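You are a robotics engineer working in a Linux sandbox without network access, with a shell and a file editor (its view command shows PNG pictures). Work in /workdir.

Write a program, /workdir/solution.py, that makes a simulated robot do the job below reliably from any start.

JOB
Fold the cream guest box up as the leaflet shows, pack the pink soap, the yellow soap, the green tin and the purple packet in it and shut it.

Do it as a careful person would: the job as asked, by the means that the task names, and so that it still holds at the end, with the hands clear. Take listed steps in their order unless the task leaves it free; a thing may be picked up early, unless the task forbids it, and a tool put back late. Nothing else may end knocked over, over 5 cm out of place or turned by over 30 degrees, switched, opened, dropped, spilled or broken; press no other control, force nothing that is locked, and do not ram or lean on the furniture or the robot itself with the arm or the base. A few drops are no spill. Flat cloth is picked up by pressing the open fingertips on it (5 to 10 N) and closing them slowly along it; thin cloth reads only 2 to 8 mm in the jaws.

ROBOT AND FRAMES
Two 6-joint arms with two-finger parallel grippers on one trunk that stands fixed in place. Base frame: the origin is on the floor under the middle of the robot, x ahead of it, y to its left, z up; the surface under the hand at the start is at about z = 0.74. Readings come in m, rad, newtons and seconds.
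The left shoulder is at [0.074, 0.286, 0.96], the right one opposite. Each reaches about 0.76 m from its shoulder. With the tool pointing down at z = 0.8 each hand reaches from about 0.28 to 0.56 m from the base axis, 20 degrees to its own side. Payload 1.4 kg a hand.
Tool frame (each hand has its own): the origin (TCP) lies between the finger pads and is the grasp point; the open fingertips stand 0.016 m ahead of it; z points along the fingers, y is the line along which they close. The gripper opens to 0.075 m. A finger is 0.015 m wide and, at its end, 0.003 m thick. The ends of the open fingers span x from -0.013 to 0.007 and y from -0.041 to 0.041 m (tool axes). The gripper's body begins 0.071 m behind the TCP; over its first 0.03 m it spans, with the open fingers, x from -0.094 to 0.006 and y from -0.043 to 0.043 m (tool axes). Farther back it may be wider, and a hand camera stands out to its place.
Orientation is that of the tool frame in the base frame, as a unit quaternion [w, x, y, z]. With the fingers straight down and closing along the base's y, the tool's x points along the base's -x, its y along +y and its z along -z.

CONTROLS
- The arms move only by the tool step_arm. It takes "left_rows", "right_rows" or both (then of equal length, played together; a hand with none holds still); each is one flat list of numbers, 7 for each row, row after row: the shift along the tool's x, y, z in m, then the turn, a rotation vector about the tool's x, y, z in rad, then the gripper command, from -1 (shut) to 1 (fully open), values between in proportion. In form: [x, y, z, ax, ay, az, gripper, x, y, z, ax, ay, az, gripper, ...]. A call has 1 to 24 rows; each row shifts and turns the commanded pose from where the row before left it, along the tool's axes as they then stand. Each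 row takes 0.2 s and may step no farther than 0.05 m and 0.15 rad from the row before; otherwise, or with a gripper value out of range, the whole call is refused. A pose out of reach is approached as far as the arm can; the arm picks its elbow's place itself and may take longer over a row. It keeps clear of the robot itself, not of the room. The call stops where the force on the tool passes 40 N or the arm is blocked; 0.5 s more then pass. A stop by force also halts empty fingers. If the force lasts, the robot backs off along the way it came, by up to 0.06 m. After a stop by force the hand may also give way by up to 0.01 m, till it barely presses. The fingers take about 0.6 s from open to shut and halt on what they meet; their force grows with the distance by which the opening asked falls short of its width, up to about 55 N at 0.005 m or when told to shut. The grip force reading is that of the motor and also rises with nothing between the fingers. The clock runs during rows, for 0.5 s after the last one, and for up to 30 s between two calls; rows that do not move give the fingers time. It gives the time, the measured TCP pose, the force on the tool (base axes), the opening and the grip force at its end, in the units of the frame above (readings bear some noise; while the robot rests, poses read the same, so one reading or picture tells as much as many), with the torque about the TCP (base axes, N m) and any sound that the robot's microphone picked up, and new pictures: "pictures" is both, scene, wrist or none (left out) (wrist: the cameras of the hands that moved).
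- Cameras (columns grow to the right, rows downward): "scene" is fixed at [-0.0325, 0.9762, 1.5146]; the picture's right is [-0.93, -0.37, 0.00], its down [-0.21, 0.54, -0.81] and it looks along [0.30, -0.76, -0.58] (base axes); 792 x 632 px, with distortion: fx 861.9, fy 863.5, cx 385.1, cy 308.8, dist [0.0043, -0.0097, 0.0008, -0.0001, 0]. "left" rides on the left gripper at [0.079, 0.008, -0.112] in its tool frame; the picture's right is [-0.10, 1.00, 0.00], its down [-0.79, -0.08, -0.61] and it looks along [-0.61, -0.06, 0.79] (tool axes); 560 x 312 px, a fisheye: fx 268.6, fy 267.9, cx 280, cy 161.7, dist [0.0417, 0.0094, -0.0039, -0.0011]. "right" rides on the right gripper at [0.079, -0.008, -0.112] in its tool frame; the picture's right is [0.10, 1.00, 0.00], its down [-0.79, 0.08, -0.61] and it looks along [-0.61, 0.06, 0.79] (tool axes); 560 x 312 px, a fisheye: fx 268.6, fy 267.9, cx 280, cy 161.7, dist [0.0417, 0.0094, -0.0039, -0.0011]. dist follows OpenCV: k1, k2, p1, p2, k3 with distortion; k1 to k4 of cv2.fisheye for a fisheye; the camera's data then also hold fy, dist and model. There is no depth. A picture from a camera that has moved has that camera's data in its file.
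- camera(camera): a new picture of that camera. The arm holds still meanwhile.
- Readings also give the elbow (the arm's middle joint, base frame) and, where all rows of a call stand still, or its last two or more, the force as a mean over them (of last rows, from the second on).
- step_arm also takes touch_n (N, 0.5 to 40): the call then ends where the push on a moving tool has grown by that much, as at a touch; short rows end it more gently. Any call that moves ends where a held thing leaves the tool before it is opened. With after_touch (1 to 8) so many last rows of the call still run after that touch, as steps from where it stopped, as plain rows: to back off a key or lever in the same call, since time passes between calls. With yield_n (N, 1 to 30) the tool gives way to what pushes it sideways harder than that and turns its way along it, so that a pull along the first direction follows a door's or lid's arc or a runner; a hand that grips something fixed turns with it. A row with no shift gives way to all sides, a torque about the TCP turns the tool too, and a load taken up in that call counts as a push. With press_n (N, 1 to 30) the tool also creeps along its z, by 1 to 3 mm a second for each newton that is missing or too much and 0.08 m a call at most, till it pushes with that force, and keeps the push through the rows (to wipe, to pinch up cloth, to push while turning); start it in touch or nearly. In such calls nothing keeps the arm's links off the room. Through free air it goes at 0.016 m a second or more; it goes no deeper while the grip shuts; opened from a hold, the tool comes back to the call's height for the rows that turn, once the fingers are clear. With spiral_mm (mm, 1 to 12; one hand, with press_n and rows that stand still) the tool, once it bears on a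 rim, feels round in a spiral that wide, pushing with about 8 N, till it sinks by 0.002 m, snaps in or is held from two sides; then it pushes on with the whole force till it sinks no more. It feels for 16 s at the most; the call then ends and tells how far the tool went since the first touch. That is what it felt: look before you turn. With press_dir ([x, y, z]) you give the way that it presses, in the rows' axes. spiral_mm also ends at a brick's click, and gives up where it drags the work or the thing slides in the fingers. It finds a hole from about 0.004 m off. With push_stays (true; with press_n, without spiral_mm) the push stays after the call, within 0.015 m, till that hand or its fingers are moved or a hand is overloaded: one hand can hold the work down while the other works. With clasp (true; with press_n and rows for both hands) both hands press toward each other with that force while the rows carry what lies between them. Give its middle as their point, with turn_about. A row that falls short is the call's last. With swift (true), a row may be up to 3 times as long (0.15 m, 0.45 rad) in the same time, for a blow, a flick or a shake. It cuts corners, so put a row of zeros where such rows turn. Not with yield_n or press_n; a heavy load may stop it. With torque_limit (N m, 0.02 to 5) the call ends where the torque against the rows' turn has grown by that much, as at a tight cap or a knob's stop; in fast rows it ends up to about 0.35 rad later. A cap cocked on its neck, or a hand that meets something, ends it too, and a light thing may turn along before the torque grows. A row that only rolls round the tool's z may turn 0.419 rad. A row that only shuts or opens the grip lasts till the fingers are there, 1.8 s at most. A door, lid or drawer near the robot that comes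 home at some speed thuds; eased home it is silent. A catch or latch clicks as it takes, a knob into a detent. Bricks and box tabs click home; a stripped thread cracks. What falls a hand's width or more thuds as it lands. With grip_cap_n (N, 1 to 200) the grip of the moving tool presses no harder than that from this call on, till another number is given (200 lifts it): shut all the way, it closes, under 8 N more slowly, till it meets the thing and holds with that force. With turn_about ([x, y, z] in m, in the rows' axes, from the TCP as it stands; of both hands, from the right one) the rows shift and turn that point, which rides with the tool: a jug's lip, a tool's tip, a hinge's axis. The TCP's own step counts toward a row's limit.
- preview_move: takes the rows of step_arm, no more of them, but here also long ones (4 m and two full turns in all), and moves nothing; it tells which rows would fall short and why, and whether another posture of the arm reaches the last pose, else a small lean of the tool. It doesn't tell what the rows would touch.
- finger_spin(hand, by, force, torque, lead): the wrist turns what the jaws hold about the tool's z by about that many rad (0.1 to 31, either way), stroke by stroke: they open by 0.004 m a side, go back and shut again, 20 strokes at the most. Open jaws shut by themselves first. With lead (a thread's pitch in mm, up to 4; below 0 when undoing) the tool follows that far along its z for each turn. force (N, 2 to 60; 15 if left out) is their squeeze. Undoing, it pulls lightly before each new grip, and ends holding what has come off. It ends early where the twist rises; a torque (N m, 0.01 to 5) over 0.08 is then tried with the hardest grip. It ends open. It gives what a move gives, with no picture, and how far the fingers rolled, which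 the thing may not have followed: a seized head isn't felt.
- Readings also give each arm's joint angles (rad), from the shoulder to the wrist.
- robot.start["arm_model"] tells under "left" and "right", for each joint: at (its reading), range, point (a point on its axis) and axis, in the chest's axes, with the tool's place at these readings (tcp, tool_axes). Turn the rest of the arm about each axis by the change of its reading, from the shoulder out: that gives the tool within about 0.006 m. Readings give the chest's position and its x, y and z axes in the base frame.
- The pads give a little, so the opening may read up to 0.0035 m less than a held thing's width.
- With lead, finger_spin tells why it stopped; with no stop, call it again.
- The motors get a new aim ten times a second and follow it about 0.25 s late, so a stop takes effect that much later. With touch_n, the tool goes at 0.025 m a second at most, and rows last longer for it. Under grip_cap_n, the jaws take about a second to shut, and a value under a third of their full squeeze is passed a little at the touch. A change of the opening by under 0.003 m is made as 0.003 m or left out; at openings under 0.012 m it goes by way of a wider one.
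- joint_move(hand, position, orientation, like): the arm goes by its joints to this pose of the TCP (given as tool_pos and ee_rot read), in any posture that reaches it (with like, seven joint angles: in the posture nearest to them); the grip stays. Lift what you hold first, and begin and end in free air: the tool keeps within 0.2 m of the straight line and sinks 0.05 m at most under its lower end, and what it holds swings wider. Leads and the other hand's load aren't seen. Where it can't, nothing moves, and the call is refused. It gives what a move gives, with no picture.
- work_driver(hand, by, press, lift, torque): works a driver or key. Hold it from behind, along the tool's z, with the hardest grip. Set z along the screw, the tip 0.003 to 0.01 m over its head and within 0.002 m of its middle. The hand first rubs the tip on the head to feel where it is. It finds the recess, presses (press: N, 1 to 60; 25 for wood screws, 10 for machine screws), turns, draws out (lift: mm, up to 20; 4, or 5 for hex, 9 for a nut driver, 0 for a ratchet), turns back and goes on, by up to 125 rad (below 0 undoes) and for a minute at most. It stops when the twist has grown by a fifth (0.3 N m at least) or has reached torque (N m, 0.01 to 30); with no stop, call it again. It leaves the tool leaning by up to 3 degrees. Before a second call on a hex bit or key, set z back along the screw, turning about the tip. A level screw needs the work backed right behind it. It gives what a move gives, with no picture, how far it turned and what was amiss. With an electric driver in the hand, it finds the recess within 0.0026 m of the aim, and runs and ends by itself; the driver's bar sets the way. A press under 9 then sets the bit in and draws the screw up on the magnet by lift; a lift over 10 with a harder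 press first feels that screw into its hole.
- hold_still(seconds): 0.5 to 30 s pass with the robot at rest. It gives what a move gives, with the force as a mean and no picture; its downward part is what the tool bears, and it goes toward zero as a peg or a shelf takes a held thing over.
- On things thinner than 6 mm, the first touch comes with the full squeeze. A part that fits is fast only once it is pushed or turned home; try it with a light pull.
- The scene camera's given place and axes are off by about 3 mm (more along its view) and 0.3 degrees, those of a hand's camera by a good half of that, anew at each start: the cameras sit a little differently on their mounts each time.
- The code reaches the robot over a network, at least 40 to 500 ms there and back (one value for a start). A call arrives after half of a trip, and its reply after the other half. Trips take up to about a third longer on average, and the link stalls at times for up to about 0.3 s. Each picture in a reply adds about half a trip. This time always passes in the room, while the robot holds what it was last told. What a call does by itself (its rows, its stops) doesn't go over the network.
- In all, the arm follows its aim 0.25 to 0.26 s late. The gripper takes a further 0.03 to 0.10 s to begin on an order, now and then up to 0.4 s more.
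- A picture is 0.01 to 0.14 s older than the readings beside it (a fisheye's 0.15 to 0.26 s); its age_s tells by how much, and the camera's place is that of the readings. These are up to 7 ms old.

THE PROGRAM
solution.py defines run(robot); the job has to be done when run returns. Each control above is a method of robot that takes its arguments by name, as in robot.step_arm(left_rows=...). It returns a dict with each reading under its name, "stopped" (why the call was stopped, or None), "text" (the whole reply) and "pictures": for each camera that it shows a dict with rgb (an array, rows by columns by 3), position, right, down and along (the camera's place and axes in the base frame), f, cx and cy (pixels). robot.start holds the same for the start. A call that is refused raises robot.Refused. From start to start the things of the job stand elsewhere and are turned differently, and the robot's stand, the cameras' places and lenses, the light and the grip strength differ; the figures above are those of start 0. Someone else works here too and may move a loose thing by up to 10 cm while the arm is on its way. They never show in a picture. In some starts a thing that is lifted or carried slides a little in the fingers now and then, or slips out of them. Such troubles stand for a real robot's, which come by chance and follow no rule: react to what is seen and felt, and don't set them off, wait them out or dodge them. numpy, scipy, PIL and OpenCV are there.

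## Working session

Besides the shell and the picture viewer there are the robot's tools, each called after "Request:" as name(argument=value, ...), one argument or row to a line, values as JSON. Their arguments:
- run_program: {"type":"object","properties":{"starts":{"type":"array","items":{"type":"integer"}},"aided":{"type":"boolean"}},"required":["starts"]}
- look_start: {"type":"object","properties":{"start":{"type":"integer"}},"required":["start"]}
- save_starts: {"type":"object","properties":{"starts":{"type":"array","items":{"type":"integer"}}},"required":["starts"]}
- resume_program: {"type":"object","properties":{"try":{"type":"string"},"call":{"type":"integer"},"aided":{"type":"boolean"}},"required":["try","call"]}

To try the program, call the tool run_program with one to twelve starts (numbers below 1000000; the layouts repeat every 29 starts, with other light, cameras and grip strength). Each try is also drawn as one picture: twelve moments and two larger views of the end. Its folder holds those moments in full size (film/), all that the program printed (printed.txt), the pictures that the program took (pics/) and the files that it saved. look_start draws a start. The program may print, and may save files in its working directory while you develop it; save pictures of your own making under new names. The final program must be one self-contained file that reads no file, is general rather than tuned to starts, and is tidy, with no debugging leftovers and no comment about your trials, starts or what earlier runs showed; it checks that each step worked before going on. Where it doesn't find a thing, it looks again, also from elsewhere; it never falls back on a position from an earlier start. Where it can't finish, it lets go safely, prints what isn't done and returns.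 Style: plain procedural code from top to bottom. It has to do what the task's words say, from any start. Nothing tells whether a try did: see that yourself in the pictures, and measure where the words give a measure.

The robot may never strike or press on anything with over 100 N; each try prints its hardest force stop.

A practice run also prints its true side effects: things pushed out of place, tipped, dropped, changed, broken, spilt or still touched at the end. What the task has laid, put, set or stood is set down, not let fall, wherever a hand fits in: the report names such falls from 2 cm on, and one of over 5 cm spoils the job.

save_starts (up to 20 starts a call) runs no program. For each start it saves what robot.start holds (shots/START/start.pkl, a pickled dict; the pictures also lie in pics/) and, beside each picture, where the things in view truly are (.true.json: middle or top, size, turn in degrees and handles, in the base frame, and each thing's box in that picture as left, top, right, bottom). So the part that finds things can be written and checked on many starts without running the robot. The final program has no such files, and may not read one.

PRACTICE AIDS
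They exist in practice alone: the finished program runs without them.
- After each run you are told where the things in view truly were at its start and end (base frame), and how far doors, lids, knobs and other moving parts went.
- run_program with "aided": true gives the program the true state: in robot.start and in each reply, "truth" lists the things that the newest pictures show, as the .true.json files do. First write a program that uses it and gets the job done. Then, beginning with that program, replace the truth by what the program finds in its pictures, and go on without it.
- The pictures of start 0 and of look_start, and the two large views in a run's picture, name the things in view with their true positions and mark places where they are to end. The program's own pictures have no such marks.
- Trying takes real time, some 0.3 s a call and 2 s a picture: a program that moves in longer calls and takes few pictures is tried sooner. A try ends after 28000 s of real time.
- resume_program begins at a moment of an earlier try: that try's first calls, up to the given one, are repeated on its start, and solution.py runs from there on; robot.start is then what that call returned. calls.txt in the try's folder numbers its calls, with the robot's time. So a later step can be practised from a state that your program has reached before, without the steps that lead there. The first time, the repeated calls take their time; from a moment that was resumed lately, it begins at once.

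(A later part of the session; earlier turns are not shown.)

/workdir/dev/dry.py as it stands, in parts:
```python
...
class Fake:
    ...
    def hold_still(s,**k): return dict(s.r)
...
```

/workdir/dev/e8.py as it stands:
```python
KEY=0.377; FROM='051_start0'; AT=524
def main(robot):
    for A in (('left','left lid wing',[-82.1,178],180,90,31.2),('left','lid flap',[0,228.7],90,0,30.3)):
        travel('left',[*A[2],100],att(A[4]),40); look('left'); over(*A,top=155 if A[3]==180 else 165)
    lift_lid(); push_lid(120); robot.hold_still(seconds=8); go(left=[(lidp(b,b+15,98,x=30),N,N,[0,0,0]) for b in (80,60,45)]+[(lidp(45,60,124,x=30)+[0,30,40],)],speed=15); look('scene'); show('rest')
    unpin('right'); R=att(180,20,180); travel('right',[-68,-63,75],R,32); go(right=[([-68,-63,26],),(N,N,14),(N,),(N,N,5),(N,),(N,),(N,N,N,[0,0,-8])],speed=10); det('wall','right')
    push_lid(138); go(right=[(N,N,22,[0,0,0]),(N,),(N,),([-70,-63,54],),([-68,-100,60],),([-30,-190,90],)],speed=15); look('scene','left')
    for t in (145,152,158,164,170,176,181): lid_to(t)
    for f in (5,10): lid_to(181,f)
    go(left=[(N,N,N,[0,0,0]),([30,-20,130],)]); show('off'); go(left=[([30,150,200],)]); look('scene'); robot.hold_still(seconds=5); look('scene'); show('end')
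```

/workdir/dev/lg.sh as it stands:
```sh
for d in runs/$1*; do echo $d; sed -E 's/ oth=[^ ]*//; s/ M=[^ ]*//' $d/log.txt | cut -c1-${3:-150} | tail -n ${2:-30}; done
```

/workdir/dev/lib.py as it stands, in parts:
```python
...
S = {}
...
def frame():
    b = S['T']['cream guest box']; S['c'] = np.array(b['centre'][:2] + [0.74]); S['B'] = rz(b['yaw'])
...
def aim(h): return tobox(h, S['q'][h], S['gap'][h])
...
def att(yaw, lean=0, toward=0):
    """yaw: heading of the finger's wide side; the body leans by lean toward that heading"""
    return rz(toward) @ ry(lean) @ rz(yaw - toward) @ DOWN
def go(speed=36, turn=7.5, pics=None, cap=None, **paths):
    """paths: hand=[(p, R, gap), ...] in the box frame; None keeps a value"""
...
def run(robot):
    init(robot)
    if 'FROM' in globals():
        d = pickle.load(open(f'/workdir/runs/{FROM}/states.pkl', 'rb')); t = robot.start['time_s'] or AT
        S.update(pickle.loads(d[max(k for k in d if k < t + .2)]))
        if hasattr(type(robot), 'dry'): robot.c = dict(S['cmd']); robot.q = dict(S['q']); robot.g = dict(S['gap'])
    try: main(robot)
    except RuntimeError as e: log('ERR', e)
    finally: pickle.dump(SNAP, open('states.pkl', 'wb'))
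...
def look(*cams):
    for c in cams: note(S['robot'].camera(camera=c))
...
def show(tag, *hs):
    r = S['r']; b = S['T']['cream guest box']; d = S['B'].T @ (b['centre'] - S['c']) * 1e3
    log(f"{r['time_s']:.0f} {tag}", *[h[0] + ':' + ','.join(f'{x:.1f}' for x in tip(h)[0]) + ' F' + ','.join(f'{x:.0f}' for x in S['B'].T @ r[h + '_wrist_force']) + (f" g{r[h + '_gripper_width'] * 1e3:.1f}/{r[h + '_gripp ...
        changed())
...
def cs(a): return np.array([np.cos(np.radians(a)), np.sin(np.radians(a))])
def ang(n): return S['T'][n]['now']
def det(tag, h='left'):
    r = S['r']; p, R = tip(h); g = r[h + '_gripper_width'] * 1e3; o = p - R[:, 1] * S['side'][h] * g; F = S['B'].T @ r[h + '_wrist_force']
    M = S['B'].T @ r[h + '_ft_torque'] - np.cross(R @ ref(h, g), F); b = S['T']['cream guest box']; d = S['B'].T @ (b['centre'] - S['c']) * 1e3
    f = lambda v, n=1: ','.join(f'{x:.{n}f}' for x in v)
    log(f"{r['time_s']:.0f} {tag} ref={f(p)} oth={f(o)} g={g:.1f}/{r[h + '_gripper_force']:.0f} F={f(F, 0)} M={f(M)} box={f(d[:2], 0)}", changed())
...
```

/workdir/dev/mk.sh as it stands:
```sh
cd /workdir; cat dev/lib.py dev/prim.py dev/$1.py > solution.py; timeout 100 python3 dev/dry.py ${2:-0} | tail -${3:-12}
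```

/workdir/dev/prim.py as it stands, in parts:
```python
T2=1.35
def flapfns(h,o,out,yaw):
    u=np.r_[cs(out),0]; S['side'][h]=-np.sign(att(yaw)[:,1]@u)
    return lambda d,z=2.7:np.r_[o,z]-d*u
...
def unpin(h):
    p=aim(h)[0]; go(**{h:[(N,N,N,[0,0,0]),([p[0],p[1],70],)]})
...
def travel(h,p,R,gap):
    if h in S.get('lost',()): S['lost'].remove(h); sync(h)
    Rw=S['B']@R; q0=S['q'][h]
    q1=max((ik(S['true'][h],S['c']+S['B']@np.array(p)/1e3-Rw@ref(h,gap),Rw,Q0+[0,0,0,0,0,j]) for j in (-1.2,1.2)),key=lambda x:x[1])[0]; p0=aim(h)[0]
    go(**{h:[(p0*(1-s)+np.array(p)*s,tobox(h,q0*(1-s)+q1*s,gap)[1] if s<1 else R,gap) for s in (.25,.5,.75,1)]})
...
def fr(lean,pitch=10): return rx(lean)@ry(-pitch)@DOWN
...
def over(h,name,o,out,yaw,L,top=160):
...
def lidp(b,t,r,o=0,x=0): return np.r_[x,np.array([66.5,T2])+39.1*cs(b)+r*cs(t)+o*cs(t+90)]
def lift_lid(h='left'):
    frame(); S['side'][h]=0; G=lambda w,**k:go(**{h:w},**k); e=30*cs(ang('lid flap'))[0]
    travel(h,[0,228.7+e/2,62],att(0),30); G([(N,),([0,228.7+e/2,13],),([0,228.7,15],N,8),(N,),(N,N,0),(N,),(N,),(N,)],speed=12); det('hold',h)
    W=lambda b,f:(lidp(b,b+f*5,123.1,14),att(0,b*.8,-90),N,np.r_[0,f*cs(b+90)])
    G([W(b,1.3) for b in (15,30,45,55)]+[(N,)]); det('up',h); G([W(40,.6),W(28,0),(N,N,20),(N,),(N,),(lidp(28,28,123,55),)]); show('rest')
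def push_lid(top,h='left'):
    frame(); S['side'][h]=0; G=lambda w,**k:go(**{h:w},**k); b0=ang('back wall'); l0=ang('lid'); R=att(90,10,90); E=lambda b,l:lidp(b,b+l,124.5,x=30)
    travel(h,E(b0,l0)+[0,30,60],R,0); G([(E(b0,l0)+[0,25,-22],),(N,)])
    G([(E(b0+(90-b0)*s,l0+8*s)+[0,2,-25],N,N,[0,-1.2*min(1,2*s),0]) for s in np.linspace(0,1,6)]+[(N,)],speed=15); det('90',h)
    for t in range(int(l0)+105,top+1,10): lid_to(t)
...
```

Request:
resume_program(
  try="051_start0",
  call=180,
  aided=true,
)

```text
start 0: the program ran to its end; ended at 678 s after 55 calls; force stops 0; side effects: none; picture: runs/052_start0/film.png
truly, at the start (base frame, m): cream guest box middle [0.377, 0.099, 0.741], turned -10.0 degrees; pink soap middle [0.31, -0.202, 0.756], turned -114.0 degrees; cream guest box inside top [0.377, 0.101, 0.743], turned -10.0 degrees; yellow soap middle [0.277, -0.279, 0.756], turned -114.0 degrees; green tin middle [0.38, -0.232, 0.755], turned -114.0 degrees; purple packet middle [0.346, -0.309, 0.756], turned -114.0 degrees; cream guest box left front ear middle [0.257, 0.032, 0.741], turned to -0.0 degrees (shut 90.0, open 0.0); cream guest box left side middle [0.272, 0.118, 0.741], turned to 0.0 degrees (shut 90.0, open 0.0); cream guest box front wall middle [0.362, 0.014, 0.741], turned to -0.0 degrees (shut 90.0, open 0.0); cream guest box wall top middle [0.358, -0.008, 0.741], turned to -0.0 degrees (shut 90.0, open 0.0); cream guest box inner wall middle [0.354, -0.03, 0.741], turned to 0.0 degrees (shut 90.0, open 0.0); cherry wood tray middle [0.328, -0.256, 0.746], turned -114.0 degrees; cream guest box left back ear middle [0.287, 0.202, 0.741], turned to 0.0 degrees (shut 90.0, open 0.0); cream guest box back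 wall middle [0.392, 0.184, 0.741], turned to -0.0 degrees (shut 90.0, open 0.0); cream guest box right front ear middle [0.466, -0.005, 0.741], turned to -0.0 degrees (shut 90.0, open 0.0); cream guest box right side middle [0.481, 0.081, 0.741], turned to 0.0 degrees (shut 90.0, open 0.0)
truly, at the end (base frame, m): cream guest box middle [0.364, 0.095, 0.741], turned -21.0 degrees; pink soap middle [0.31, -0.202, 0.756], turned -114.0 degrees; cream guest box inside top [0.365, 0.097, 0.743], turned -21.0 degrees; yellow soap middle [0.277, -0.279, 0.756], turned -114.0 degrees; green tin middle [0.38, -0.232, 0.755], turned -114.0 degrees; purple packet middle [0.346, -0.309, 0.756], turned -114.0 degrees; cream guest box wall top middle [0.342, 0.036, 0.781], turned to 82.3 degrees (shut 90.0, open 0.0); cream guest box front wall middle [0.341, 0.033, 0.761], turned to 89.3 degrees (shut 90.0, open 0.0); cream guest box inner wall middle [0.343, 0.039, 0.762], turned to 96.5 degrees (shut 90.0, open 0.0); cream guest box left side middle [0.283, 0.126, 0.761], turned to 88.9 degrees (shut 90.0, open 0.0); cream guest box right side middle [0.446, 0.065, 0.761], turned to 88.7 degrees (shut 90.0, open 0.0); cream guest box lid flap middle [0.384, 0.148, 0.903], turned to 40.5 degrees (shut 90.0, open 0.0); cream guest box lid middle [0.392, 0.17, 0.833], turned to 48.8 degrees (shut 90.0, open 0.0); cream guest box left lid wing middle [0.309, 0.185, 0.833], turned to 85.9 degrees (shut 90.0, open 0.0); cream guest box right lid wing middle [0.461, 0.128, 0.833], turned to 103.1 degrees (shut 90.0, open 0.0); cream guest box left back ear middle [0.326, 0.178, 0.761], turned to 87.3 degrees (shut 90.0, open 0.0)
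truly, parts that move: cream guest box left front ear turns from 90 (shut) to 0 (open) degrees: -0 at the start, -0 to 89.8 on the way, 89.5 at the end; cream guest box left side turns from 90 (shut) to 0 (open) degrees: 0 at the start, 0 to 88.9 on the way, 88.9 at the end; cream guest box front wall turns from 90 (shut) to 0 (open) degrees: -0 at the start, -0 to 89.7 on the way, 89.3 at the end; cream guest box wall top turns from 90 (shut) to 0 (open) degrees: -0 at the start, -0 to 82.6 on the way, 82.3 at the end; cream guest box inner wall turns from 90 (shut) to 0 (open) degrees: 0 at the start, 0 to 99.8 on the way, 96.5 at the end; cream guest box left back ear turns from 90 (shut) to 0 (open) degrees: 0 at the start, 0 to 90.1 on the way, 87.3 at the end; cream guest box back wall turns from 90 (shut) to 0 (open) degrees: -0 at the start, -0 to 90.7 on the way, 51.8 at the end; cream guest box right front ear turns from 90 (shut) to 0 (open) degrees: -0 at the start, -0 to -0 on the way, -0 at the end
```

```bash
cd /workdir && sh dev/lg.sh 052 60 160
```

```text
runs/052_start0
534 hold ref=-81.0,177.2,17.1 g=2.2/55 F=-0,2,0 box=0,0 lw=90 fl=66
536 rolled 16 36 ref=-74.4,177.6,15.8 g=2.2/55 F=-3,-1,3 box=0,0 lw=125
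540 over [-68.4 178.    9.2] ref=-69.7,177.9,10.2 g=21.8/0 F=-1,0,6 box=0,0 lw=144
553 set lw=86
563 hold ref=-2.1,228.8,17.7 g=2.0/55 F=1,0,-1 box=0,0 fl=89
566 rolled 16 36 ref=-1.8,219.9,15.5 g=2.0/55 F=-2,2,5 box=0,0 fl=126
570 over [ -0.  213.3   6.9] ref=-1.3,212.3,6.1 g=23.0/1 F=-0,2,5 box=0,0 fl=170
583 set fl=102
588 hold ref=-2.7,229.0,15.2 g=2.0/55 F=0,-0,1 box=0,0 fl=90
591 up ref=-3.1,137.4,151.5 g=2.0/55 F=0,2,0 box=1,1 rbe=85 BW=50 LID=14 fl=71
594 rest rbe=80 BW=18 LID=-0 fl=83
604 90 ref=28.7,49.4,140.1 g=0.0/42 F=1,1,0 box=0,0 lbe=90 rbe=90 BW=91 LID=11
606 t105 ref=28.0,43.2,137.7 g=0.0/42 F=1,2,1 box=0,0 LID=15
608 t115 ref=27.3,27.1,129.8 g=0.0/43 F=-0,0,1 box=0,0 LID=25
620 rest lbe=87 rbe=85 BW=48 LID=11
636 wall ref=-65.3,-60.3,35.9 g=8.8/45 F=-1,-3,13 box=-1,5 BW=46
643 90 ref=28.1,25.2,135.5 g=0.0/43 F=1,1,1 box=0,0 lbe=90 rbe=90 BW=91 LID=25
645 t115 ref=26.8,25.5,130.2 g=0.0/42 F=-1,0,1 box=0,0 
646 t125 ref=27.1,12.8,120.8 g=0.0/42 F=1,2,1 box=0,0 LID=35
648 t135 ref=27.1,-0.3,110.1 g=0.0/42 F=2,1,1 box=0,0 LID=45
LIMIT right [ -30. -190.   90.] -0.06 [  55.   21.  119.   34.  106. -122.]
   !! ['right hand out of reach, approached as far as the arm can: row 15 (row']
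655 t145 ref=27.2,-12.7,97.8 g=0.0/42 F=-0,0,1 box=1,-2 LID=54
656 t152 ref=27.1,-18.9,87.0 g=0.0/43 F=1,-0,0 box=1,-2 LID=62
658 t158 ref=27.0,-23.0,78.4 g=0.0/42 F=-1,0,1 box=1,-2 LID=67
659 t164 ref=26.9,-26.6,67.9 g=0.0/42 F=-1,0,2 box=1,-2 LID=74
661 t170 ref=27.0,-26.9,65.9 g=0.0/42 F=-1,1,5 box=1,-2 
662 t176 ref=27.2,-27.0,65.1 g=0.0/43 F=-2,4,10 box=1,-2 
664 t181 ref=30.8,-31.2,64.3 g=0.0/42 F=-2,3,13 box=4,-7 fl=81
665 t181 ref=31.1,-32.9,48.3 g=0.0/42 F=1,-0,9 box=4,-6 LID=86 fl=25
667 t181 ref=31.2,-32.9,47.0 g=0.0/42 F=-1,1,14 box=4,-6 fl=10
669 off box [ -5 -62   1] -21.0 0 lbe=87 rbe=86 BW=60 LID=55 fl=40
671 end box [ -5 -62   1] -21.0 0 BW=52 LID=49
```

```bash
cd /workdir
python3 - <<'E'
s=open('dev/prim.py').read()
a=s.index("def lift_lid"); b=s.index("def push_lid")
s=s[:a]+'''def lift_lid(h='left'):
    frame(); S['side'][h]=0; G=lambda w,**k:go(**{h:w},**k); e=30*cs(ang('right lid wing'))[0]; R=att(-90,6,-90)
    travel(h,[82.1+e/2,172,62],R,28); G([(N,),([82.1+e/2,178,12],),([82.1,178,13],N,8),(N,),(N,N,0),(N,),(N,),(N,)],speed=12); det('hold',h)
    W=lambda b,f:(lidp(b,b+f*4,72.4,12,82.1),att(-90,6+b*.55,-90),N,np.r_[0,f*cs(b+90)])
    G([W(b,2) for b in (15,30,45,58)]+[(N,)]); det('up',h); G([W(42,.8),W(28,0),(N,N,20),(N,),(N,),(lidp(28,28,72,60,82),)]); show('rest')
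'''+s[b:]
open('dev/prim.py','w').write(s)
s=open('dev/e8.py').read().split('\n')
s[0]="KEY=0.377; FROM='052_start0'; AT=583"; del s[2:4]
s='\n'.join(s).replace("([-30,-190,90],)","([-30,-190,90],att(150,20,180))").replace("for f in (5,10)","for f in (4,8,14)")
open('dev/e8.py','w').write(s)
E
sh dev/mk.sh e8 0 30 | cut -c1-90 | head -5; grep -E ' 58[2-4]\.' runs/052_start0/calls.txt
```

```text
call 3 arms,shelfL,shelfR,tableL,tableR [-10.9 242.8 100.9  72.5  33.2] [array([ 82.1, 105
call 4 arms,shelfL,shelfR,tableL,tableR [  5.7 243.9 100.9  85.3  33.2] [array([ 82. , 136
call 9 arms,shelfL,shelfR,tableL,tableR [  6.3 223.7 100.9 170.6  33.2] [array([ 30. ,  30
q [array([-8., 33., 76., 77., 81., 69.]), array([46., 59., 82.,  8., 75., 79.])] apart 152
call 14 arms,shelfL,shelfR,tableL,tableR [155.9 270.6  -3.7 217.2  49.5] [array([ 30. , 18
196 582.7 s step_arm
197 584.5 s step_arm
```

```bash
cd /workdir && sed -i 's/6+b\*.55,-90),N,/6+b*.2,-90),N,/; s/G(\[W(b,2) for b in (15,30,45,58)\]+\[(N,)\])/G([W(b,2) for b in (15,30,45,55)]+[(N,)],cap=15)/; s/(lidp(28,28,72,60,82),)\])/(lidp(28,28,72,60,82),)],cap=200)/' dev/prim.py; sh dev/mk.sh e8 0 30 | cut -c1-90 | head -3
```

```text
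call 9 arms,shelfL,shelfR,tableL,tableR [  6.3 223.7 100.9 170.6  33.2] [array([ 30. ,  30
q [array([-8., 33., 76., 77., 81., 69.]), array([46., 59., 82.,  8., 75., 79.])] apart 152
call 14 arms,shelfL,shelfR,tableL,tableR [155.9 270.6  -3.7 217.2  49.5] [array([ 30. , 18
```

Request:
resume_program(
  try="052_start0",
  call=196,
  aided=true,
)

```text
start 0: the program ran to its end; ended at 686 s after 41 calls; force stops 0; side effects: none; picture: runs/053_start0/film.png
truly, at the start (base frame, m): cream guest box middle [0.377, 0.099, 0.741], turned -10.0 degrees; pink soap middle [0.31, -0.202, 0.756], turned -114.0 degrees; cream guest box inside top [0.377, 0.101, 0.743], turned -10.0 degrees; yellow soap middle [0.277, -0.279, 0.756], turned -114.0 degrees; green tin middle [0.38, -0.232, 0.755], turned -114.0 degrees; purple packet middle [0.346, -0.309, 0.756], turned -114.0 degrees; cream guest box left front ear middle [0.257, 0.032, 0.741], turned to -0.0 degrees (shut 90.0, open 0.0); cream guest box left side middle [0.272, 0.118, 0.741], turned to 0.0 degrees (shut 90.0, open 0.0); cream guest box front wall middle [0.362, 0.014, 0.741], turned to -0.0 degrees (shut 90.0, open 0.0); cream guest box wall top middle [0.358, -0.008, 0.741], turned to -0.0 degrees (shut 90.0, open 0.0); cream guest box inner wall middle [0.354, -0.03, 0.741], turned to 0.0 degrees (shut 90.0, open 0.0); cherry wood tray middle [0.328, -0.256, 0.746], turned -114.0 degrees; cream guest box left back ear middle [0.287, 0.202, 0.741], turned to 0.0 degrees (shut 90.0, open 0.0); cream guest box back wall middle [0.392, 0.184, 0.741], turned to -0.0 degrees (shut 90.0, open 0.0); cream guest box right front ear middle [0.466, -0.005, 0.741], turned to -0.0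 degrees (shut 90.0, open 0.0); cream guest box right side middle [0.481, 0.081, 0.741], turned to 0.0 degrees (shut 90.0, open 0.0)
truly, at the end (base frame, m): cream guest box middle [0.374, 0.131, 0.741], turned -11.0 degrees; pink soap middle [0.31, -0.202, 0.756], turned -114.0 degrees; cream guest box inside top [0.374, 0.132, 0.743], turned -11.0 degrees; yellow soap middle [0.277, -0.279, 0.756], turned -114.0 degrees; green tin middle [0.38, -0.232, 0.755], turned -114.0 degrees; purple packet middle [0.346, -0.309, 0.756], turned -114.0 degrees; cream guest box wall top middle [0.362, 0.068, 0.781], turned to 82.6 degrees (shut 90.0, open 0.0); cream guest box front wall middle [0.361, 0.065, 0.761], turned to 89.3 degrees (shut 90.0, open 0.0); cream guest box inner wall middle [0.362, 0.072, 0.762], turned to 96.3 degrees (shut 90.0, open 0.0); cream guest box lid flap middle [0.381, 0.171, 0.882], turned to 101.7 degrees (shut 90.0, open 0.0); cream guest box lid middle [0.387, 0.202, 0.831], turned to 54.8 degrees (shut 90.0, open 0.0); cream guest box right lid wing middle [0.465, 0.172, 0.83], turned to 90.1 degrees (shut 90.0, open 0.0); cream guest box left lid wing middle [0.303, 0.203, 0.829], turned to 85.9 degrees (shut 90.0, open 0.0); cream guest box left side middle [0.288, 0.147, 0.761], turned to 89.4 degrees (shut 90.0, open 0.0); cream guest box right side middle [0.459, 0.115, 0.761], turned to 89.4 degrees (shut 90.0, open 0.0); cream guest box back wall middle [0.388, 0.208, 0.757], turned to 52.5 degrees (shut 90.0, open 0.0)
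truly, parts that move: cream guest box left front ear turns from 90 (shut) to 0 (open) degrees: -0 at the start, -0 to 89.5 on the way, 89.5 at the end; cream guest box left side turns from 90 (shut) to 0 (open) degrees: 0 at the start, 0 to 89.4 on the way, 89.4 at the end; cream guest box front wall turns from 90 (shut) to 0 (open) degrees: -0 at the start, -0 to 89.4 on the way, 89.3 at the end; cream guest box wall top turns from 90 (shut) to 0 (open) degrees: -0 at the start, -0 to 83 on the way, 82.6 at the end; cream guest box inner wall turns from 90 (shut) to 0 (open) degrees: 0 at the start, 0 to 97.6 on the way, 96.3 at the end; cream guest box left back ear turns from 90 (shut) to 0 (open) degrees: 0 at the start, 0 to 90.1 on the way, 87.3 at the end; cream guest box back wall turns from 90 (shut) to 0 (open) degrees: -0 at the start, -0 to 90.7 on the way, 52.5 at the end; cream guest box right front ear turns from 90 (shut) to 0 (open) degrees: -0 at the start, -0 to 89.5 on the way, 89.5 at the end
```

```bash
cd /workdir && sh dev/lg.sh 053 60 160
```

```text
runs/053_start0
591 hold ref=83.1,176.9,13.2 g=2.0/55 F=-0,-1,0 box=0,0 rw=90 fl=102
593 up ref=81.9,108.6,92.7 g=2.6/15 F=3,1,-5 box=-0,1 rbe=87 BW=62 LID=-2
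595 rest rbe=80 BW=21 LID=5
609 90 ref=27.8,37.5,138.6 g=0.0/42 F=2,1,1 box=1,0 lbe=89 rbe=89 BW=89 LID=20
610 t110 ref=27.4,33.6,135.0 g=0.0/42 F=-0,2,1 box=1,0 
612 t120 ref=28.2,19.9,125.7 g=0.0/42 F=0,2,1 box=1,0 BW=91 LID=30
625 rest lbe=87 rbe=85 BW=49 LID=14
642 wall ref=-65.3,-59.8,36.4 g=8.8/33 F=-0,1,11 box=-0,5 BW=47
649 90 ref=26.8,19.9,131.9 g=0.0/43 F=1,0,0 box=0,0 lbe=90 rbe=90 BW=91 LID=28
650 t118 ref=25.4,20.1,125.4 g=0.0/42 F=-1,0,0 box=0,0 
652 t128 ref=26.9,7.9,117.3 g=0.0/43 F=0,1,1 box=0,0 LID=38
653 t138 ref=27.2,-4.4,106.0 g=0.0/42 F=0,1,1 box=0,0 LID=48
660 t145 ref=26.7,-12.3,96.8 g=0.0/42 F=0,0,1 box=0,-3 LID=54
662 t152 ref=26.6,-18.5,87.4 g=0.0/42 F=-0,1,1 box=0,-3 LID=61
663 t158 ref=26.4,-23.1,77.9 g=0.0/42 F=0,1,1 box=0,-3 LID=67
665 t164 ref=26.8,-26.0,67.7 g=0.0/42 F=-0,1,1 box=0,-3 LID=74
666 t170 ref=26.8,-27.5,57.2 g=0.0/42 F=1,-1,1 box=0,-3 LID=80
668 t176 ref=26.8,-28.6,48.0 g=0.0/42 F=-1,1,2 box=0,-3 LID=86
669 t181 ref=27.3,-27.9,41.7 g=0.0/42 F=-1,0,2 box=0,-3 LID=91
671 t181 ref=27.0,-28.1,39.0 g=0.0/42 F=-0,0,5 box=0,-3 LID=93
672 t181 ref=27.0,-27.9,39.0 g=0.0/43 F=1,-1,8 box=0,-3 
674 t181 ref=27.1,-27.5,39.2 g=0.0/43 F=-1,0,14 box=0,-3 
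676 off box [  3 -26   1] -11.0 0 lbe=88 rbe=88 BW=67 LID=63
678 end box [  3 -26   1] -11.0 0 BW=52 LID=55
```

```bash
cd /workdir
cat >> dev/prim.py <<'E'
def push2(top,h='left',x=0):
    frame(); flapfns(h,[0,0],90,0); G=lambda w,**k:go(**{h:w},**k); b0=ang('back wall'); l0=ang('lid'); R=att(0,24,90); E=lambda b,l:lidp(b,b+l,124.5,x=x)
    travel(h,E(b0,l0)+[0,40,40],R,74); G([(E(b0,l0)+[0,30,-52],),(N,)])
    G([(E(b0+(90-b0)*s,l0+4*s)+[0,0,-55],N,N,[0,-1*min(1,2*s),0]) for s in np.linspace(0,.7,5)]+[(N,)],speed=15); det('90',h)
    G([(lidp(90,t,66,-T2,x)+[0,2,0],N,N,np.r_[0,2.6*cs(t+90)]) for t in np.linspace(108,top,4)]+[(N,)],speed=10); det('top',h)
def tuck(x=0):
    frame(); Lp=lambda t,l,F:(lidp(90,t,66,-T2,x)+[0,1,0],att(0,l,90),74,np.r_[0,2.9*cs(t+90)]+[0,-F,-F*.2])
    go(left=[Lp(t,24,0) for t in (145,152,158)]+[(N,)],speed=8); det('low'); S['side']['right']=0; a0=ang('lid flap')
    def Rp(t,a,F):
        p=lidp(90,t,123.1,x=x)+np.r_[0,30.3*cs(t+a)]; return (p+[0,-3.5,-7+9*(a-a0)/(108-a0)],fr(16,8),0,[0,F,0])
    p=Rp(158,a0,0)[0]; travel('right',p+[0,-40,15],fr(16,8),0); go(right=[(p+[0,-12,0],),(N,)]); det('near','right'); look('scene','right')
    for s in (.3,.6,1): go(left=[Lp(158,24,7.5*s),(N,)],right=[Rp(158,a0+(108-a0)*s,7.5*s),(N,)],speed=5); det('push','right'); det('   l')
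    look('scene','right')
    for t,l in ((163,22),(168,20)): go(left=[Lp(t,l,7.5),(N,)],right=[([x,-60,max(45,Rp(t,108,0)[0][2])],),(N,)],speed=5); det('dn','right'); det('   l')
    w=Lp(173,18,7); go(left=[(*w[:3],w[3]+[0,0,-7]),(N,)],speed=5); det('in')
    go(left=[Lp(173,18,0),(N,)],right=[(N,N,N,[0,0,0]),([x,-90,55],)]); det('free')
    for f in (3,7,12): w=Lp(182,12,0); go(left=[(*w[:3],w[3]+[0,0,-f]),(N,)],speed=5); det('press')
    go(left=[(N,N,N,[0,0,0]),(aim('left')[0]+[0,5,70],)]); show('off')
E
cat > dev/e8.py <<'E'
KEY=0.377; FROM='051_start0'; AT=499
def main(robot):
    A=('left','left lid wing',[-82.1,178],180,90,31.2); travel('left',[*A[2],100],att(A[4]),40); look('left'); over(*A,top=162)
    lift_lid(); push_lid(120); robot.hold_still(seconds=8); go(left=[(lidp(b,b+15,98,x=30),N,N,[0,0,0]) for b in (80,60,45)]+[(lidp(45,60,124,x=30)+[0,30,40],)],speed=15); look('scene','left'); show('rest')
    unpin('right'); R=att(180,20,180); travel('right',[-68,-63,75],R,32); go(right=[(N,),([-68,-63,26],),(N,),(N,N,14),(N,),(N,N,5),(N,),(N,),(N,N,N,[0,0,-8])],speed=10); det('wall','right')
    push2(137); go(right=[(N,N,22,[0,0,0]),(N,),(N,),([-70,-63,54],),([-68,-100,60],),([-30,-190,90],att(150,20,180))],speed=15); look('scene','left')
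    travel('right',[0,-220,90],fr(16,8),0); tuck()
    go(left=[([30,100,150],att(0))]); look('scene'); robot.hold_still(seconds=20); look('scene'); show('end')
E
sh dev/mk.sh e8 0 40 | cut -c1-140; grep -E ' (49[5-9]|50[0-2])\.' runs/051_start0/calls.txt
```

```text
call 10 arms,shelfL,shelfR,tableL,tableR [-38.  253.1 100.9  76.8  33.2] [array([ 82.1, 111.1, 103.3]), array([-10.6,  74.1,   2.7])]
call 11 arms,shelfL,shelfR,tableL,tableR [ -5.  257.2 100.9 102.4  33.2] [array([ 82. , 136.4, 106.5]), array([-10.6,  74.1,   2.7])]
call 12 arms,shelfL,shelfR,tableL,tableR [  0.  261.2 100.9 147.9  33.2] [array([ 30. , 212.2, 177. ]), array([-10.6,  74.1,   2.7])]
call 17 arms,shelfL,shelfR,tableL,tableR [  6.3 223.7 100.9 170.6  33.2] [array([ 30. ,  30.3, 129.8]), array([-10.6,  74.1,   2.7])]
q [array([-8., 33., 76., 77., 81., 69.]), array([46., 59., 82.,  8., 75., 79.])] apart 152
call 22 arms,shelfL,shelfR,tableL,tableR [152.8 270.6  -3.7 217.2  49.5] [array([ 30. , 186.1, 176.4]), array([-68., -63.,  26.])]
call 23 arms,shelfL,shelfR,tableL,tableR [174.4 201.9  -3.7 172.7  49.5] [array([ -0. , 222.2, 157. ]), array([-68., -63.,  26.])]
call 24 arms,shelfL,shelfR,tableL,tableR [175.5 176.8  -3.7  80.9  49.5] [array([ -0. , 212.2,  65. ]), array([-68., -63.,  26.])]
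call 25 arms,shelfL,shelfR,tableL,tableR [149.3 172.4  -3.7  77.9  49.5] [array([ -0. ,  98.7, 106.7]), array([-68., -63.,  26.])]
call 26 arms,shelfL,shelfR,tableL,tableR [ 85.1 149.   -3.7 102.3  49.5] [array([-0. , 21.2, 86.4]), array([-68., -63.,  26.])]
call 27 arms,shelfL,shelfR,tableL,tableR [ 85.1 149.    3.1 102.3  49.5] [array([-0. , 21.2, 86.4]), array([ -30., -190.,   90.])]
q [array([12., 39., 94., 50., 65., -0.]), array([ 55.,  18., 122.,  36., 107., -85.])] apart 160
q [array([14., 41., 96., 45., 66.,  2.]), array([39., 39., 93., 35., 85., 52.])] apart 82
call 34 arms,shelfL,shelfR,tableL,tableR [  1.1 135.4 100.5  82.3 108.2] [array([-0. ,  6.8, 66.4]), array([ -0. , -53.2,  58.3])]
q [array([16., 41., 96., 44., 60.,  3.]), array([42., 42., 84., 30., 81., 56.])] apart -5
call 35 arms,shelfL,shelfR,tableL,tableR [  2.6 133.8  96.3  80.6  99.2] [array([ 0. ,  4.8, 61. ]), array([ -0. , -60. ,  48.1])]
call 36 arms,shelfL,shelfR,tableL,tableR [  3.7 132.4  95.1  78.6  96.1] [array([-0. ,  3.2, 55.5]), array([ -0., -60.,  45.])]
call 37 arms,shelfL,shelfR,tableL,tableR [  5.6 126.   95.1  76.6  96.1] [array([ 0. ,  2.2, 49.8]), array([ -0., -60.,  45.])]
q [array([10., 39., 70., 74., 90., -3.]), array([37., 37., 96., 34., 84., 51.])] apart 147
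q [array([10., 39., 70., 74., 90., -3.]), array([37., 37., 96., 34., 84., 51.])] apart 147
calls 43 time 108
172 496.2 s step_arm
173 498.8 s step_arm
174 500.5 s step_arm
```

```bash
cd /workdir && python3 - <<'E'
s=open('dev/lib.py').read()
s=s.replace("robot.g = dict(S['gap'])","robot.g = dict(S['gap']); robot.r['truth'] = list(S['T'].values())")
open('dev/lib.py','w').write(s)
s=open('dev/prim.py').read()
a=s.index('def tuck'); t=s[a:]
t=t.replace("p+[0,-3.5,-7+9*(a-a0)/(108-a0)],fr(16,8),0,","p+[0,-2.5,-12+3*(a-a0)/(108-a0)],att(90,50,-90),40,").replace("fr(16,8),0)","att(90,50,-90),40)").replace("158","156")
t=t.replace("Lp(156,24,7.5*s)","Lp(156,24,4.5*s)").replace("7.5*s),(N,)],speed","6*s),(N,)],speed").replace("Lp(t,l,7.5)","Lp(t,l,4.5)").replace("Lp(173,18,7)","Lp(173,18,4.5)").replace("max(45,","max(47,")
open('dev/prim.py','w').write(s[:a]+t)
s=open('dev/e8.py').read().replace("fr(16,8),0)","att(90,50,-90),40)").replace("[0,-220,90]","[0,-180,100]")
open('dev/e8.py','w').write(s)
E
sh dev/mk.sh e8 0 40 | cut -c1-140 | grep -v ' -3.7 '
```

```text
q [array([-17.,  26.,  86.,  74.,  81.,  67.]), array([46., 59., 82.,  8., 75., 79.])] apart 197
call 22 arms,shelfL,shelfR,tableL,tableR [151.1 242.2   0.4 217.2  49.5] [array([ 30. , 186.1, 176.4]), array([-68., -63.,  26.])]
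call 23 arms,shelfL,shelfR,tableL,tableR [174.  166.3   0.4 172.7  49.5] [array([  0. , 222.2, 157. ]), array([-68., -63.,  26.])]
call 24 arms,shelfL,shelfR,tableL,tableR [178.3 133.    0.4  80.9  49.5] [array([ -0. , 212.2,  65. ]), array([-68., -63.,  26.])]
call 25 arms,shelfL,shelfR,tableL,tableR [151.8 130.6   0.4  77.9  49.5] [array([ -0. ,  98.7, 106.7]), array([-68., -63.,  26.])]
call 26 arms,shelfL,shelfR,tableL,tableR [ 84.2 130.    0.4 102.3  49.5] [array([-0. , 21.2, 86.4]), array([-68., -63.,  26.])]
call 27 arms,shelfL,shelfR,tableL,tableR [ 84.2 130.    7.9 102.3  49.5] [array([-0. , 21.2, 86.4]), array([ -30., -190.,   90.])]
q [array([  4.,  33., 104.,  46.,  65.,  -1.]), array([ 55.,  23., 114.,  36., 105., -92.])] apart 163
q [array([  6.,  35., 105.,  41.,  66.,   1.]), array([ 39.,  38., 106.,   2.,  54., -34.])] apart 81
q [array([  7.,  36., 105.,  41.,  63.,   2.]), array([ 43.,  41., 100.,  -3.,  53., -31.])] apart 19
q [array([ 2., 32., 82., 70., 90., -3.]), array([ 38.,  36., 108.,   2.,  53., -36.])] apart 171
q [array([ 2., 32., 82., 70., 90., -3.]), array([ 38.,  36., 108.,   2.,  53., -36.])] apart 171
calls 43 time 105
```

Request:
resume_program(
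  try="051_start0",
  call=173,
  aided=true,
)

```text
start 0: the program ran to its end; ended at 661 s after 57 calls; force stops 0; side effects: guest box flap is still touched; picture: runs/054_start0/film.png
truly, at the start (base frame, m): cream guest box middle [0.377, 0.099, 0.741], turned -10.0 degrees; pink soap middle [0.31, -0.202, 0.756], turned -114.0 degrees; cream guest box inside top [0.377, 0.101, 0.743], turned -10.0 degrees; yellow soap middle [0.277, -0.279, 0.756], turned -114.0 degrees; green tin middle [0.38, -0.232, 0.755], turned -114.0 degrees; purple packet middle [0.346, -0.309, 0.756], turned -114.0 degrees; cream guest box left front ear middle [0.257, 0.032, 0.741], turned to -0.0 degrees (shut 90.0, open 0.0); cream guest box left side middle [0.272, 0.118, 0.741], turned to 0.0 degrees (shut 90.0, open 0.0); cream guest box front wall middle [0.362, 0.014, 0.741], turned to -0.0 degrees (shut 90.0, open 0.0); cream guest box wall top middle [0.358, -0.008, 0.741], turned to -0.0 degrees (shut 90.0, open 0.0); cream guest box inner wall middle [0.354, -0.03, 0.741], turned to 0.0 degrees (shut 90.0, open 0.0); cherry wood tray middle [0.328, -0.256, 0.746], turned -114.0 degrees; cream guest box left back ear middle [0.287, 0.202, 0.741], turned to 0.0 degrees (shut 90.0, open 0.0); cream guest box back wall middle [0.392, 0.184, 0.741], turned to -0.0 degrees (shut 90.0, open 0.0); cream guest box right front ear middle [0.466, -0.005, 0.741], turned to -0.0 degrees (shut 90.0, open 0.0); cream guest box right side middle [0.481, 0.081, 0.741], turned to 0.0 degrees (shut 90.0, open 0.0)
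truly, at the end (base frame, m): cream guest box middle [0.368, 0.143, 0.741], turned -2.0 degrees; pink soap middle [0.31, -0.202, 0.756], turned -114.0 degrees; yellow soap middle [0.277, -0.279, 0.756], turned -114.0 degrees; green tin middle [0.38, -0.232, 0.755], turned -114.0 degrees; purple packet middle [0.346, -0.309, 0.756], turned -114.0 degrees; cream guest box lid flap middle [0.367, 0.08, 0.8], turned to 43.6 degrees (shut 90.0, open 0.0); cream guest box wall top middle [0.367, 0.08, 0.781], turned to 82.8 degrees (shut 90.0, open 0.0); cream guest box front wall middle [0.366, 0.076, 0.761], turned to 89.3 degrees (shut 90.0, open 0.0); cream guest box inner wall middle [0.367, 0.083, 0.762], turned to 96.1 degrees (shut 90.0, open 0.0); cream guest box lid middle [0.369, 0.153, 0.794], turned to 81.9 degrees (shut 90.0, open 0.0); cream guest box right lid wing middle [0.45, 0.145, 0.781], turned to 90.6 degrees (shut 90.0, open 0.0); cream guest box left lid wing middle [0.287, 0.15, 0.781], turned to 91.5 degrees (shut 90.0, open 0.0); cream guest box right side middle [0.455, 0.141, 0.761], turned to 88.6 degrees (shut 90.0, open 0.0); cream guest box left side middle [0.282, 0.146, 0.761], turned to 88.9 degrees (shut 90.0, open 0.0); cream guest box back wall middle [0.37, 0.211, 0.761], turned to 85.3 degrees (shut 90.0, open 0.0); cream guest box right back ear middle [0.435, 0.205, 0.761], turned to 89.0 degrees (shut 90.0, open 0.0)
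truly, parts that move: cream guest box left front ear turns from 90 (shut) to 0 (open) degrees: -0 at the start, -0 to 89.8 on the way, 89.5 at the end; cream guest box left side turns from 90 (shut) to 0 (open) degrees: 0 at the start, 0 to 88.9 on the way, 88.9 at the end; cream guest box front wall turns from 90 (shut) to 0 (open) degrees: -0 at the start, -0 to 89.5 on the way, 89.3 at the end; cream guest box wall top turns from 90 (shut) to 0 (open) degrees: -0 at the start, -0 to 82.8 on the way, 82.8 at the end; cream guest box inner wall turns from 90 (shut) to 0 (open) degrees: 0 at the start, 0 to 99.8 on the way, 96.1 at the end; cream guest box left back ear turns from 90 (shut) to 0 (open) degrees: 0 at the start, 0 to 90.1 on the way, 89.1 at the end; cream guest box back wall turns from 90 (shut) to 0 (open) degrees: -0 at the start, -0 to 90.7 on the way, 85.3 at the end; cream guest box right front ear turns from 90 (shut) to 0 (open) degrees: -0 at the start, -0 to -0 on the way, -0 at the end
```

```bash
cd /workdir && sh dev/lg.sh 054 60 130 ; ls runs/054*/pics | grep png | tr '\n' ' '
```

```text
runs/054_start0
508 hold ref=-81.7,176.9,17.8 g=2.2/55 F=-1,1,-0 box=0,0 LID=-0 lw=90 fl=55
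511 rolled 16 36 ref=-75.0,177.4,15.9 g=2.2/55 F=-3,-1,3 box=0,0 lw=125
514 over [-66.9 178.    7.7] ref=-68.5,177.8,8.7 g=21.9/0 F=-1,0,5 box=0,0 lw=153
528 set lw=92
539 hold ref=82.5,177.6,13.6 g=2.0/55 F=-1,-1,1 box=0,0 rw=90
541 up ref=81.5,110.9,93.0 g=2.6/16 F=-1,2,-4 box=-0,1 rbe=86 BW=61 LID=-3
544 rest rbe=80 BW=21 LID=3
557 90 ref=28.6,42.1,137.7 g=0.0/42 F=1,1,0 box=0,0 lbe=90 rbe=90 BW=90 LID=16
559 t108 ref=28.1,37.4,135.3 g=0.0/43 F=1,1,1 box=0,0 LID=18
560 t118 ref=27.8,23.6,127.6 g=0.0/42 F=0,1,1 box=0,0 LID=27
573 rest lbe=87 rbe=85 BW=48 LID=13
590 wall ref=-66.9,-59.4,36.0 g=8.8/38 F=-0,1,13 box=-0,4 BW=47
599 90 ref=-1.8,69.6,109.5 g=74.0/0 F=1,2,1 box=-1,1 rbe=88 BW=80 LID=17
602 top ref=-1.1,17.0,88.3 g=74.0/0 F=-0,2,2 box=-1,1 lbe=90 rbe=90 BW=91 LID=47
613 low ref=-1.4,3.9,68.2 g=74.1/0 F=1,1,2 box=0,0 LID=66
616 near ref=-1.8,-87.3,62.7 g=40.3/0 F=-1,0,0 box=0,0 
619 push ref=-0.4,-73.1,53.7 g=40.3/0 F=-1,-3,-1 box=-1,-0 fl=74
619    l ref=-1.7,2.8,67.4 g=74.0/0 F=-0,3,4 box=-1,-0 
621 push ref=-0.8,-65.5,49.6 g=40.3/0 F=-1,-3,-1 box=-1,-1 fl=91
621    l ref=-1.9,2.7,67.7 g=73.8/0 F=0,4,3 box=-1,-1 
623 push ref=-1.9,-50.8,48.7 g=40.5/0 F=-1,-5,-2 box=-2,-2 fl=121
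623    l ref=-2.8,1.2,68.9 g=73.8/0 F=-0,5,4 box=-2,-2 
626 dn ref=-3.4,-55.0,43.9 g=40.5/0 F=0,-3,-4 box=-3,-6 LID=68 fl=120
626    l ref=-4.0,-3.4,66.5 g=73.8/0 F=1,4,5 box=-3,-6 
627 dn ref=-4.3,-57.1,42.3 g=40.5/1 F=1,-4,-4 box=-4,-7 fl=118
627    l ref=-4.4,-5.0,65.0 g=73.8/0 F=-1,5,8 box=-4,-7 
629 in ref=-4.3,-5.4,63.5 g=74.0/0 F=1,7,18 box=-4,-7 LID=70 fl=116
630 free ref=-2.7,-2.4,56.8 g=74.1/0 F=-0,1,4 box=-3,-14 BW=85 LID=80 fl=69
632 press ref=-2.0,-5.5,45.5 g=74.1/1 F=-1,-1,8 box=-3,-14 BW=90 LID=85 fl=35
633 press ref=-1.5,-4.7,45.1 g=74.3/2 F=-2,-1,11 box=-3,-14 fl=30
635 press ref=-1.5,-5.0,43.8 g=74.3/2 F=0,-0,18 box=-3,-14 LID=89 fl=10
637 off box [ -4 -14   1] -2.0 0 BW=85 LID=82 fl=43
638 end box [ -4 -14   1] -2.0 0 
217_left.png 240_scene.png 241_left.png 252_scene.png 253_left.png 258_scene.png 259_right.png 263_scene.png 264_right.png 274_scene.png 276_scene.png 
```

```bash
cd /workdir && cat dev/mont.py && python3 dev/mont.py 3 480 runs/054_start0/pics/263_scene.png:230,200,470,420 runs/054_start0/pics/264_right.png runs/054_start0/pics/276_scene.png:230,200,470,420
```

```text
import sys,cv2,numpy as np
# mont.py cols width files[:x0,y0,x1,y1]...
cols=int(sys.argv[1]); w=int(sys.argv[2]); ims=[]
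for f in sys.argv[3:]:
    f,*c=f.split(':'); im=cv2.imread(f)
    if c: x0,y0,x1,y1=map(int,c[0].split(',')); im=im[y0:y1,x0:x1]
    ims.append(cv2.resize(im,(w,int(im.shape[0]*w/im.shape[1])),interpolation=cv2.INTER_AREA if im.shape[1]>w else cv2.INTER_CUBIC))
h=max(i.shape[0] for i in ims); ims=[np.pad(i,((0,h-i.shape[0]),(0,0),(0,0))) for i in ims]
while len(ims)%cols: ims.append(0*ims[0])
cv2.imwrite('/workdir/v/a.jpg',np.vstack([np.hstack(ims[i:i+cols]) for i in range(0,len(ims),cols)]))
```

View /workdir/v/a.jpg

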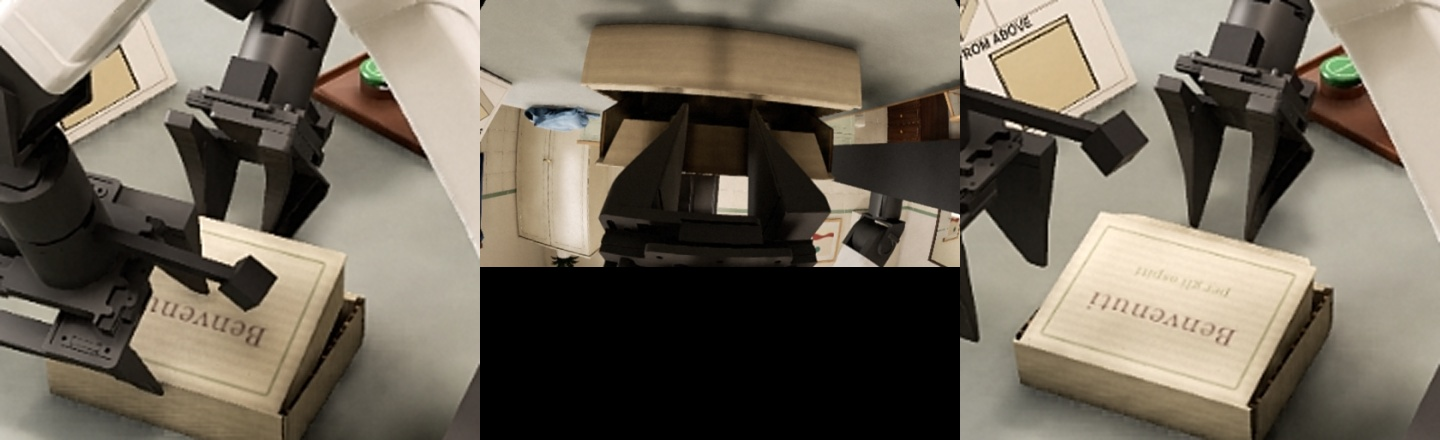

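```bash
cd /workdir
python3 - <<'E'
s=open('dev/prim.py').read()
s=s[:s.index('def tuck')]+'''def tuck(x=0):
    frame(); Lp=lambda t,F:(lidp(90,t,64,-T2,x)+[0,1,0],att(0,27-(t-156)*.6,90),74,np.r_[0,2.6*cs(t+90)]+[0,-F,-F*.2])
    go(left=[Lp(156,0),(N,)],speed=8); det('low'); S['side']['right']=0; a0=ang('lid flap'); R=fr(17,8); t0=ang('lid')+ang('back wall')
    def Rp(t,a,F,o=0): return (lidp(90,t,123.1,x=x)+np.r_[0,22*cs(t+a)+(T2+o)*cs(t+a-90)]+[0,-2,-.6],R,0,[0,F,0])
    travel('right',Rp(t0,a0,0,35)[0],R,0); go(right=[Rp(t0,a0,0,8),(N,)]); go(right=[Rp(t0,a0,0),(N,)],speed=4); det('near','right')
    for s in (.3,.6,1): go(left=[Lp(156,3*s),(N,)],right=[Rp(t0+1,a0+(110-a0)*s,6*s),(N,)],speed=5); det('push','right')
    for t in (163,168,172): go(left=[Lp(t,3),(N,)],right=[Rp(t,270-t,6),(N,)],speed=5); det('dn','right'); det('   l')
    w=Lp(175,0); go(left=[(*w[:3],w[3]+[0,0,-2]),(N,)],right=[(aim('right')[0]+[0,0,4],N,N,[0,0,0]),([x,-90,60],)]); det('free')
    for f in (3,7,12): w=Lp(182,0); go(left=[(*w[:3],w[3]+[0,0,-f]),(N,)],speed=5); det('press')
    go(left=[(N,N,N,[0,0,0]),(aim('left')[0]+[0,5,70],)]); show('off')
'''
open('dev/prim.py','w').write(s)
E
cat > dev/e8.py <<'E'
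KEY=0.377; FROM='054_start0'; AT=613.2
def main(robot):
    tuck()
    go(left=[([30,100,150],att(0))]); look('scene'); robot.hold_still(seconds=20); look('scene'); show('end')
E
sh dev/mk.sh e8 0 40 | cut -c1-70; grep -E ' 61[1-4]\.' runs/054_start0/calls.txt
```

```text
LIMIT right [  0.1  83.3 148.3] -9 [53. 66. 27. 68. 79. 38.]
LIMIT right [  0.  171.4 164.5] -9 [58. 66. 27. 71. 88. 64.]
call 2 arms,shelfL,shelfR,tableL,tableR [  1.7 120.2 108.1  78.  116.7
LIMIT right [  0.  148.2 150.6] -9 [57. 67. 27. 71. 87. 62.]
LIMIT right [  0.  148.2 150.6] -9 [57. 67. 27. 71. 87. 62.]
LIMIT right [  0.  141.4 146.4] -9 [56. 72. 17. 75. 87. 62.]
LIMIT right [  0.  141.4 146.4] -9 [56. 72. 17. 75. 87. 62.]
LIMIT right [  0.  136.2 145.6] -9 [57. 71. 17. 73. 86. 62.]
LIMIT right [  0.  136.2 145.6] -9 [57. 71. 17. 73. 86. 62.]
LIMIT right [  0.  133.4 142.9] -9 [57. 72. 17. 71. 85. 61.]
LIMIT right [  0.  133.4 142.9] -9 [57. 72. 17. 71. 85. 61.]
LIMIT right [  0.  130.5 138.6] -9 [57. 72. 17. 68. 84. 61.]
LIMIT right [  0.  130.5 138.6] -9 [57. 72. 17. 68. 84. 61.]
call 8 arms,shelfL,shelfR,tableL,tableR [  8.  119.7 106.4  78.  162.3
call 9 arms,shelfL,shelfR,tableL,tableR [ -3.1 119.7  99.7  78.  110.8
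q [array([ 1., 32., 82., 70., 90., -4.]), array([42., 46., 79., 42., 8
q [array([ 1., 32., 82., 70., 90., -4.]), array([42., 46., 79., 42., 8
calls 18 time 49
208 611.0 s step_arm
209 613.1 s step_arm
210 614.8 s step_arm
```

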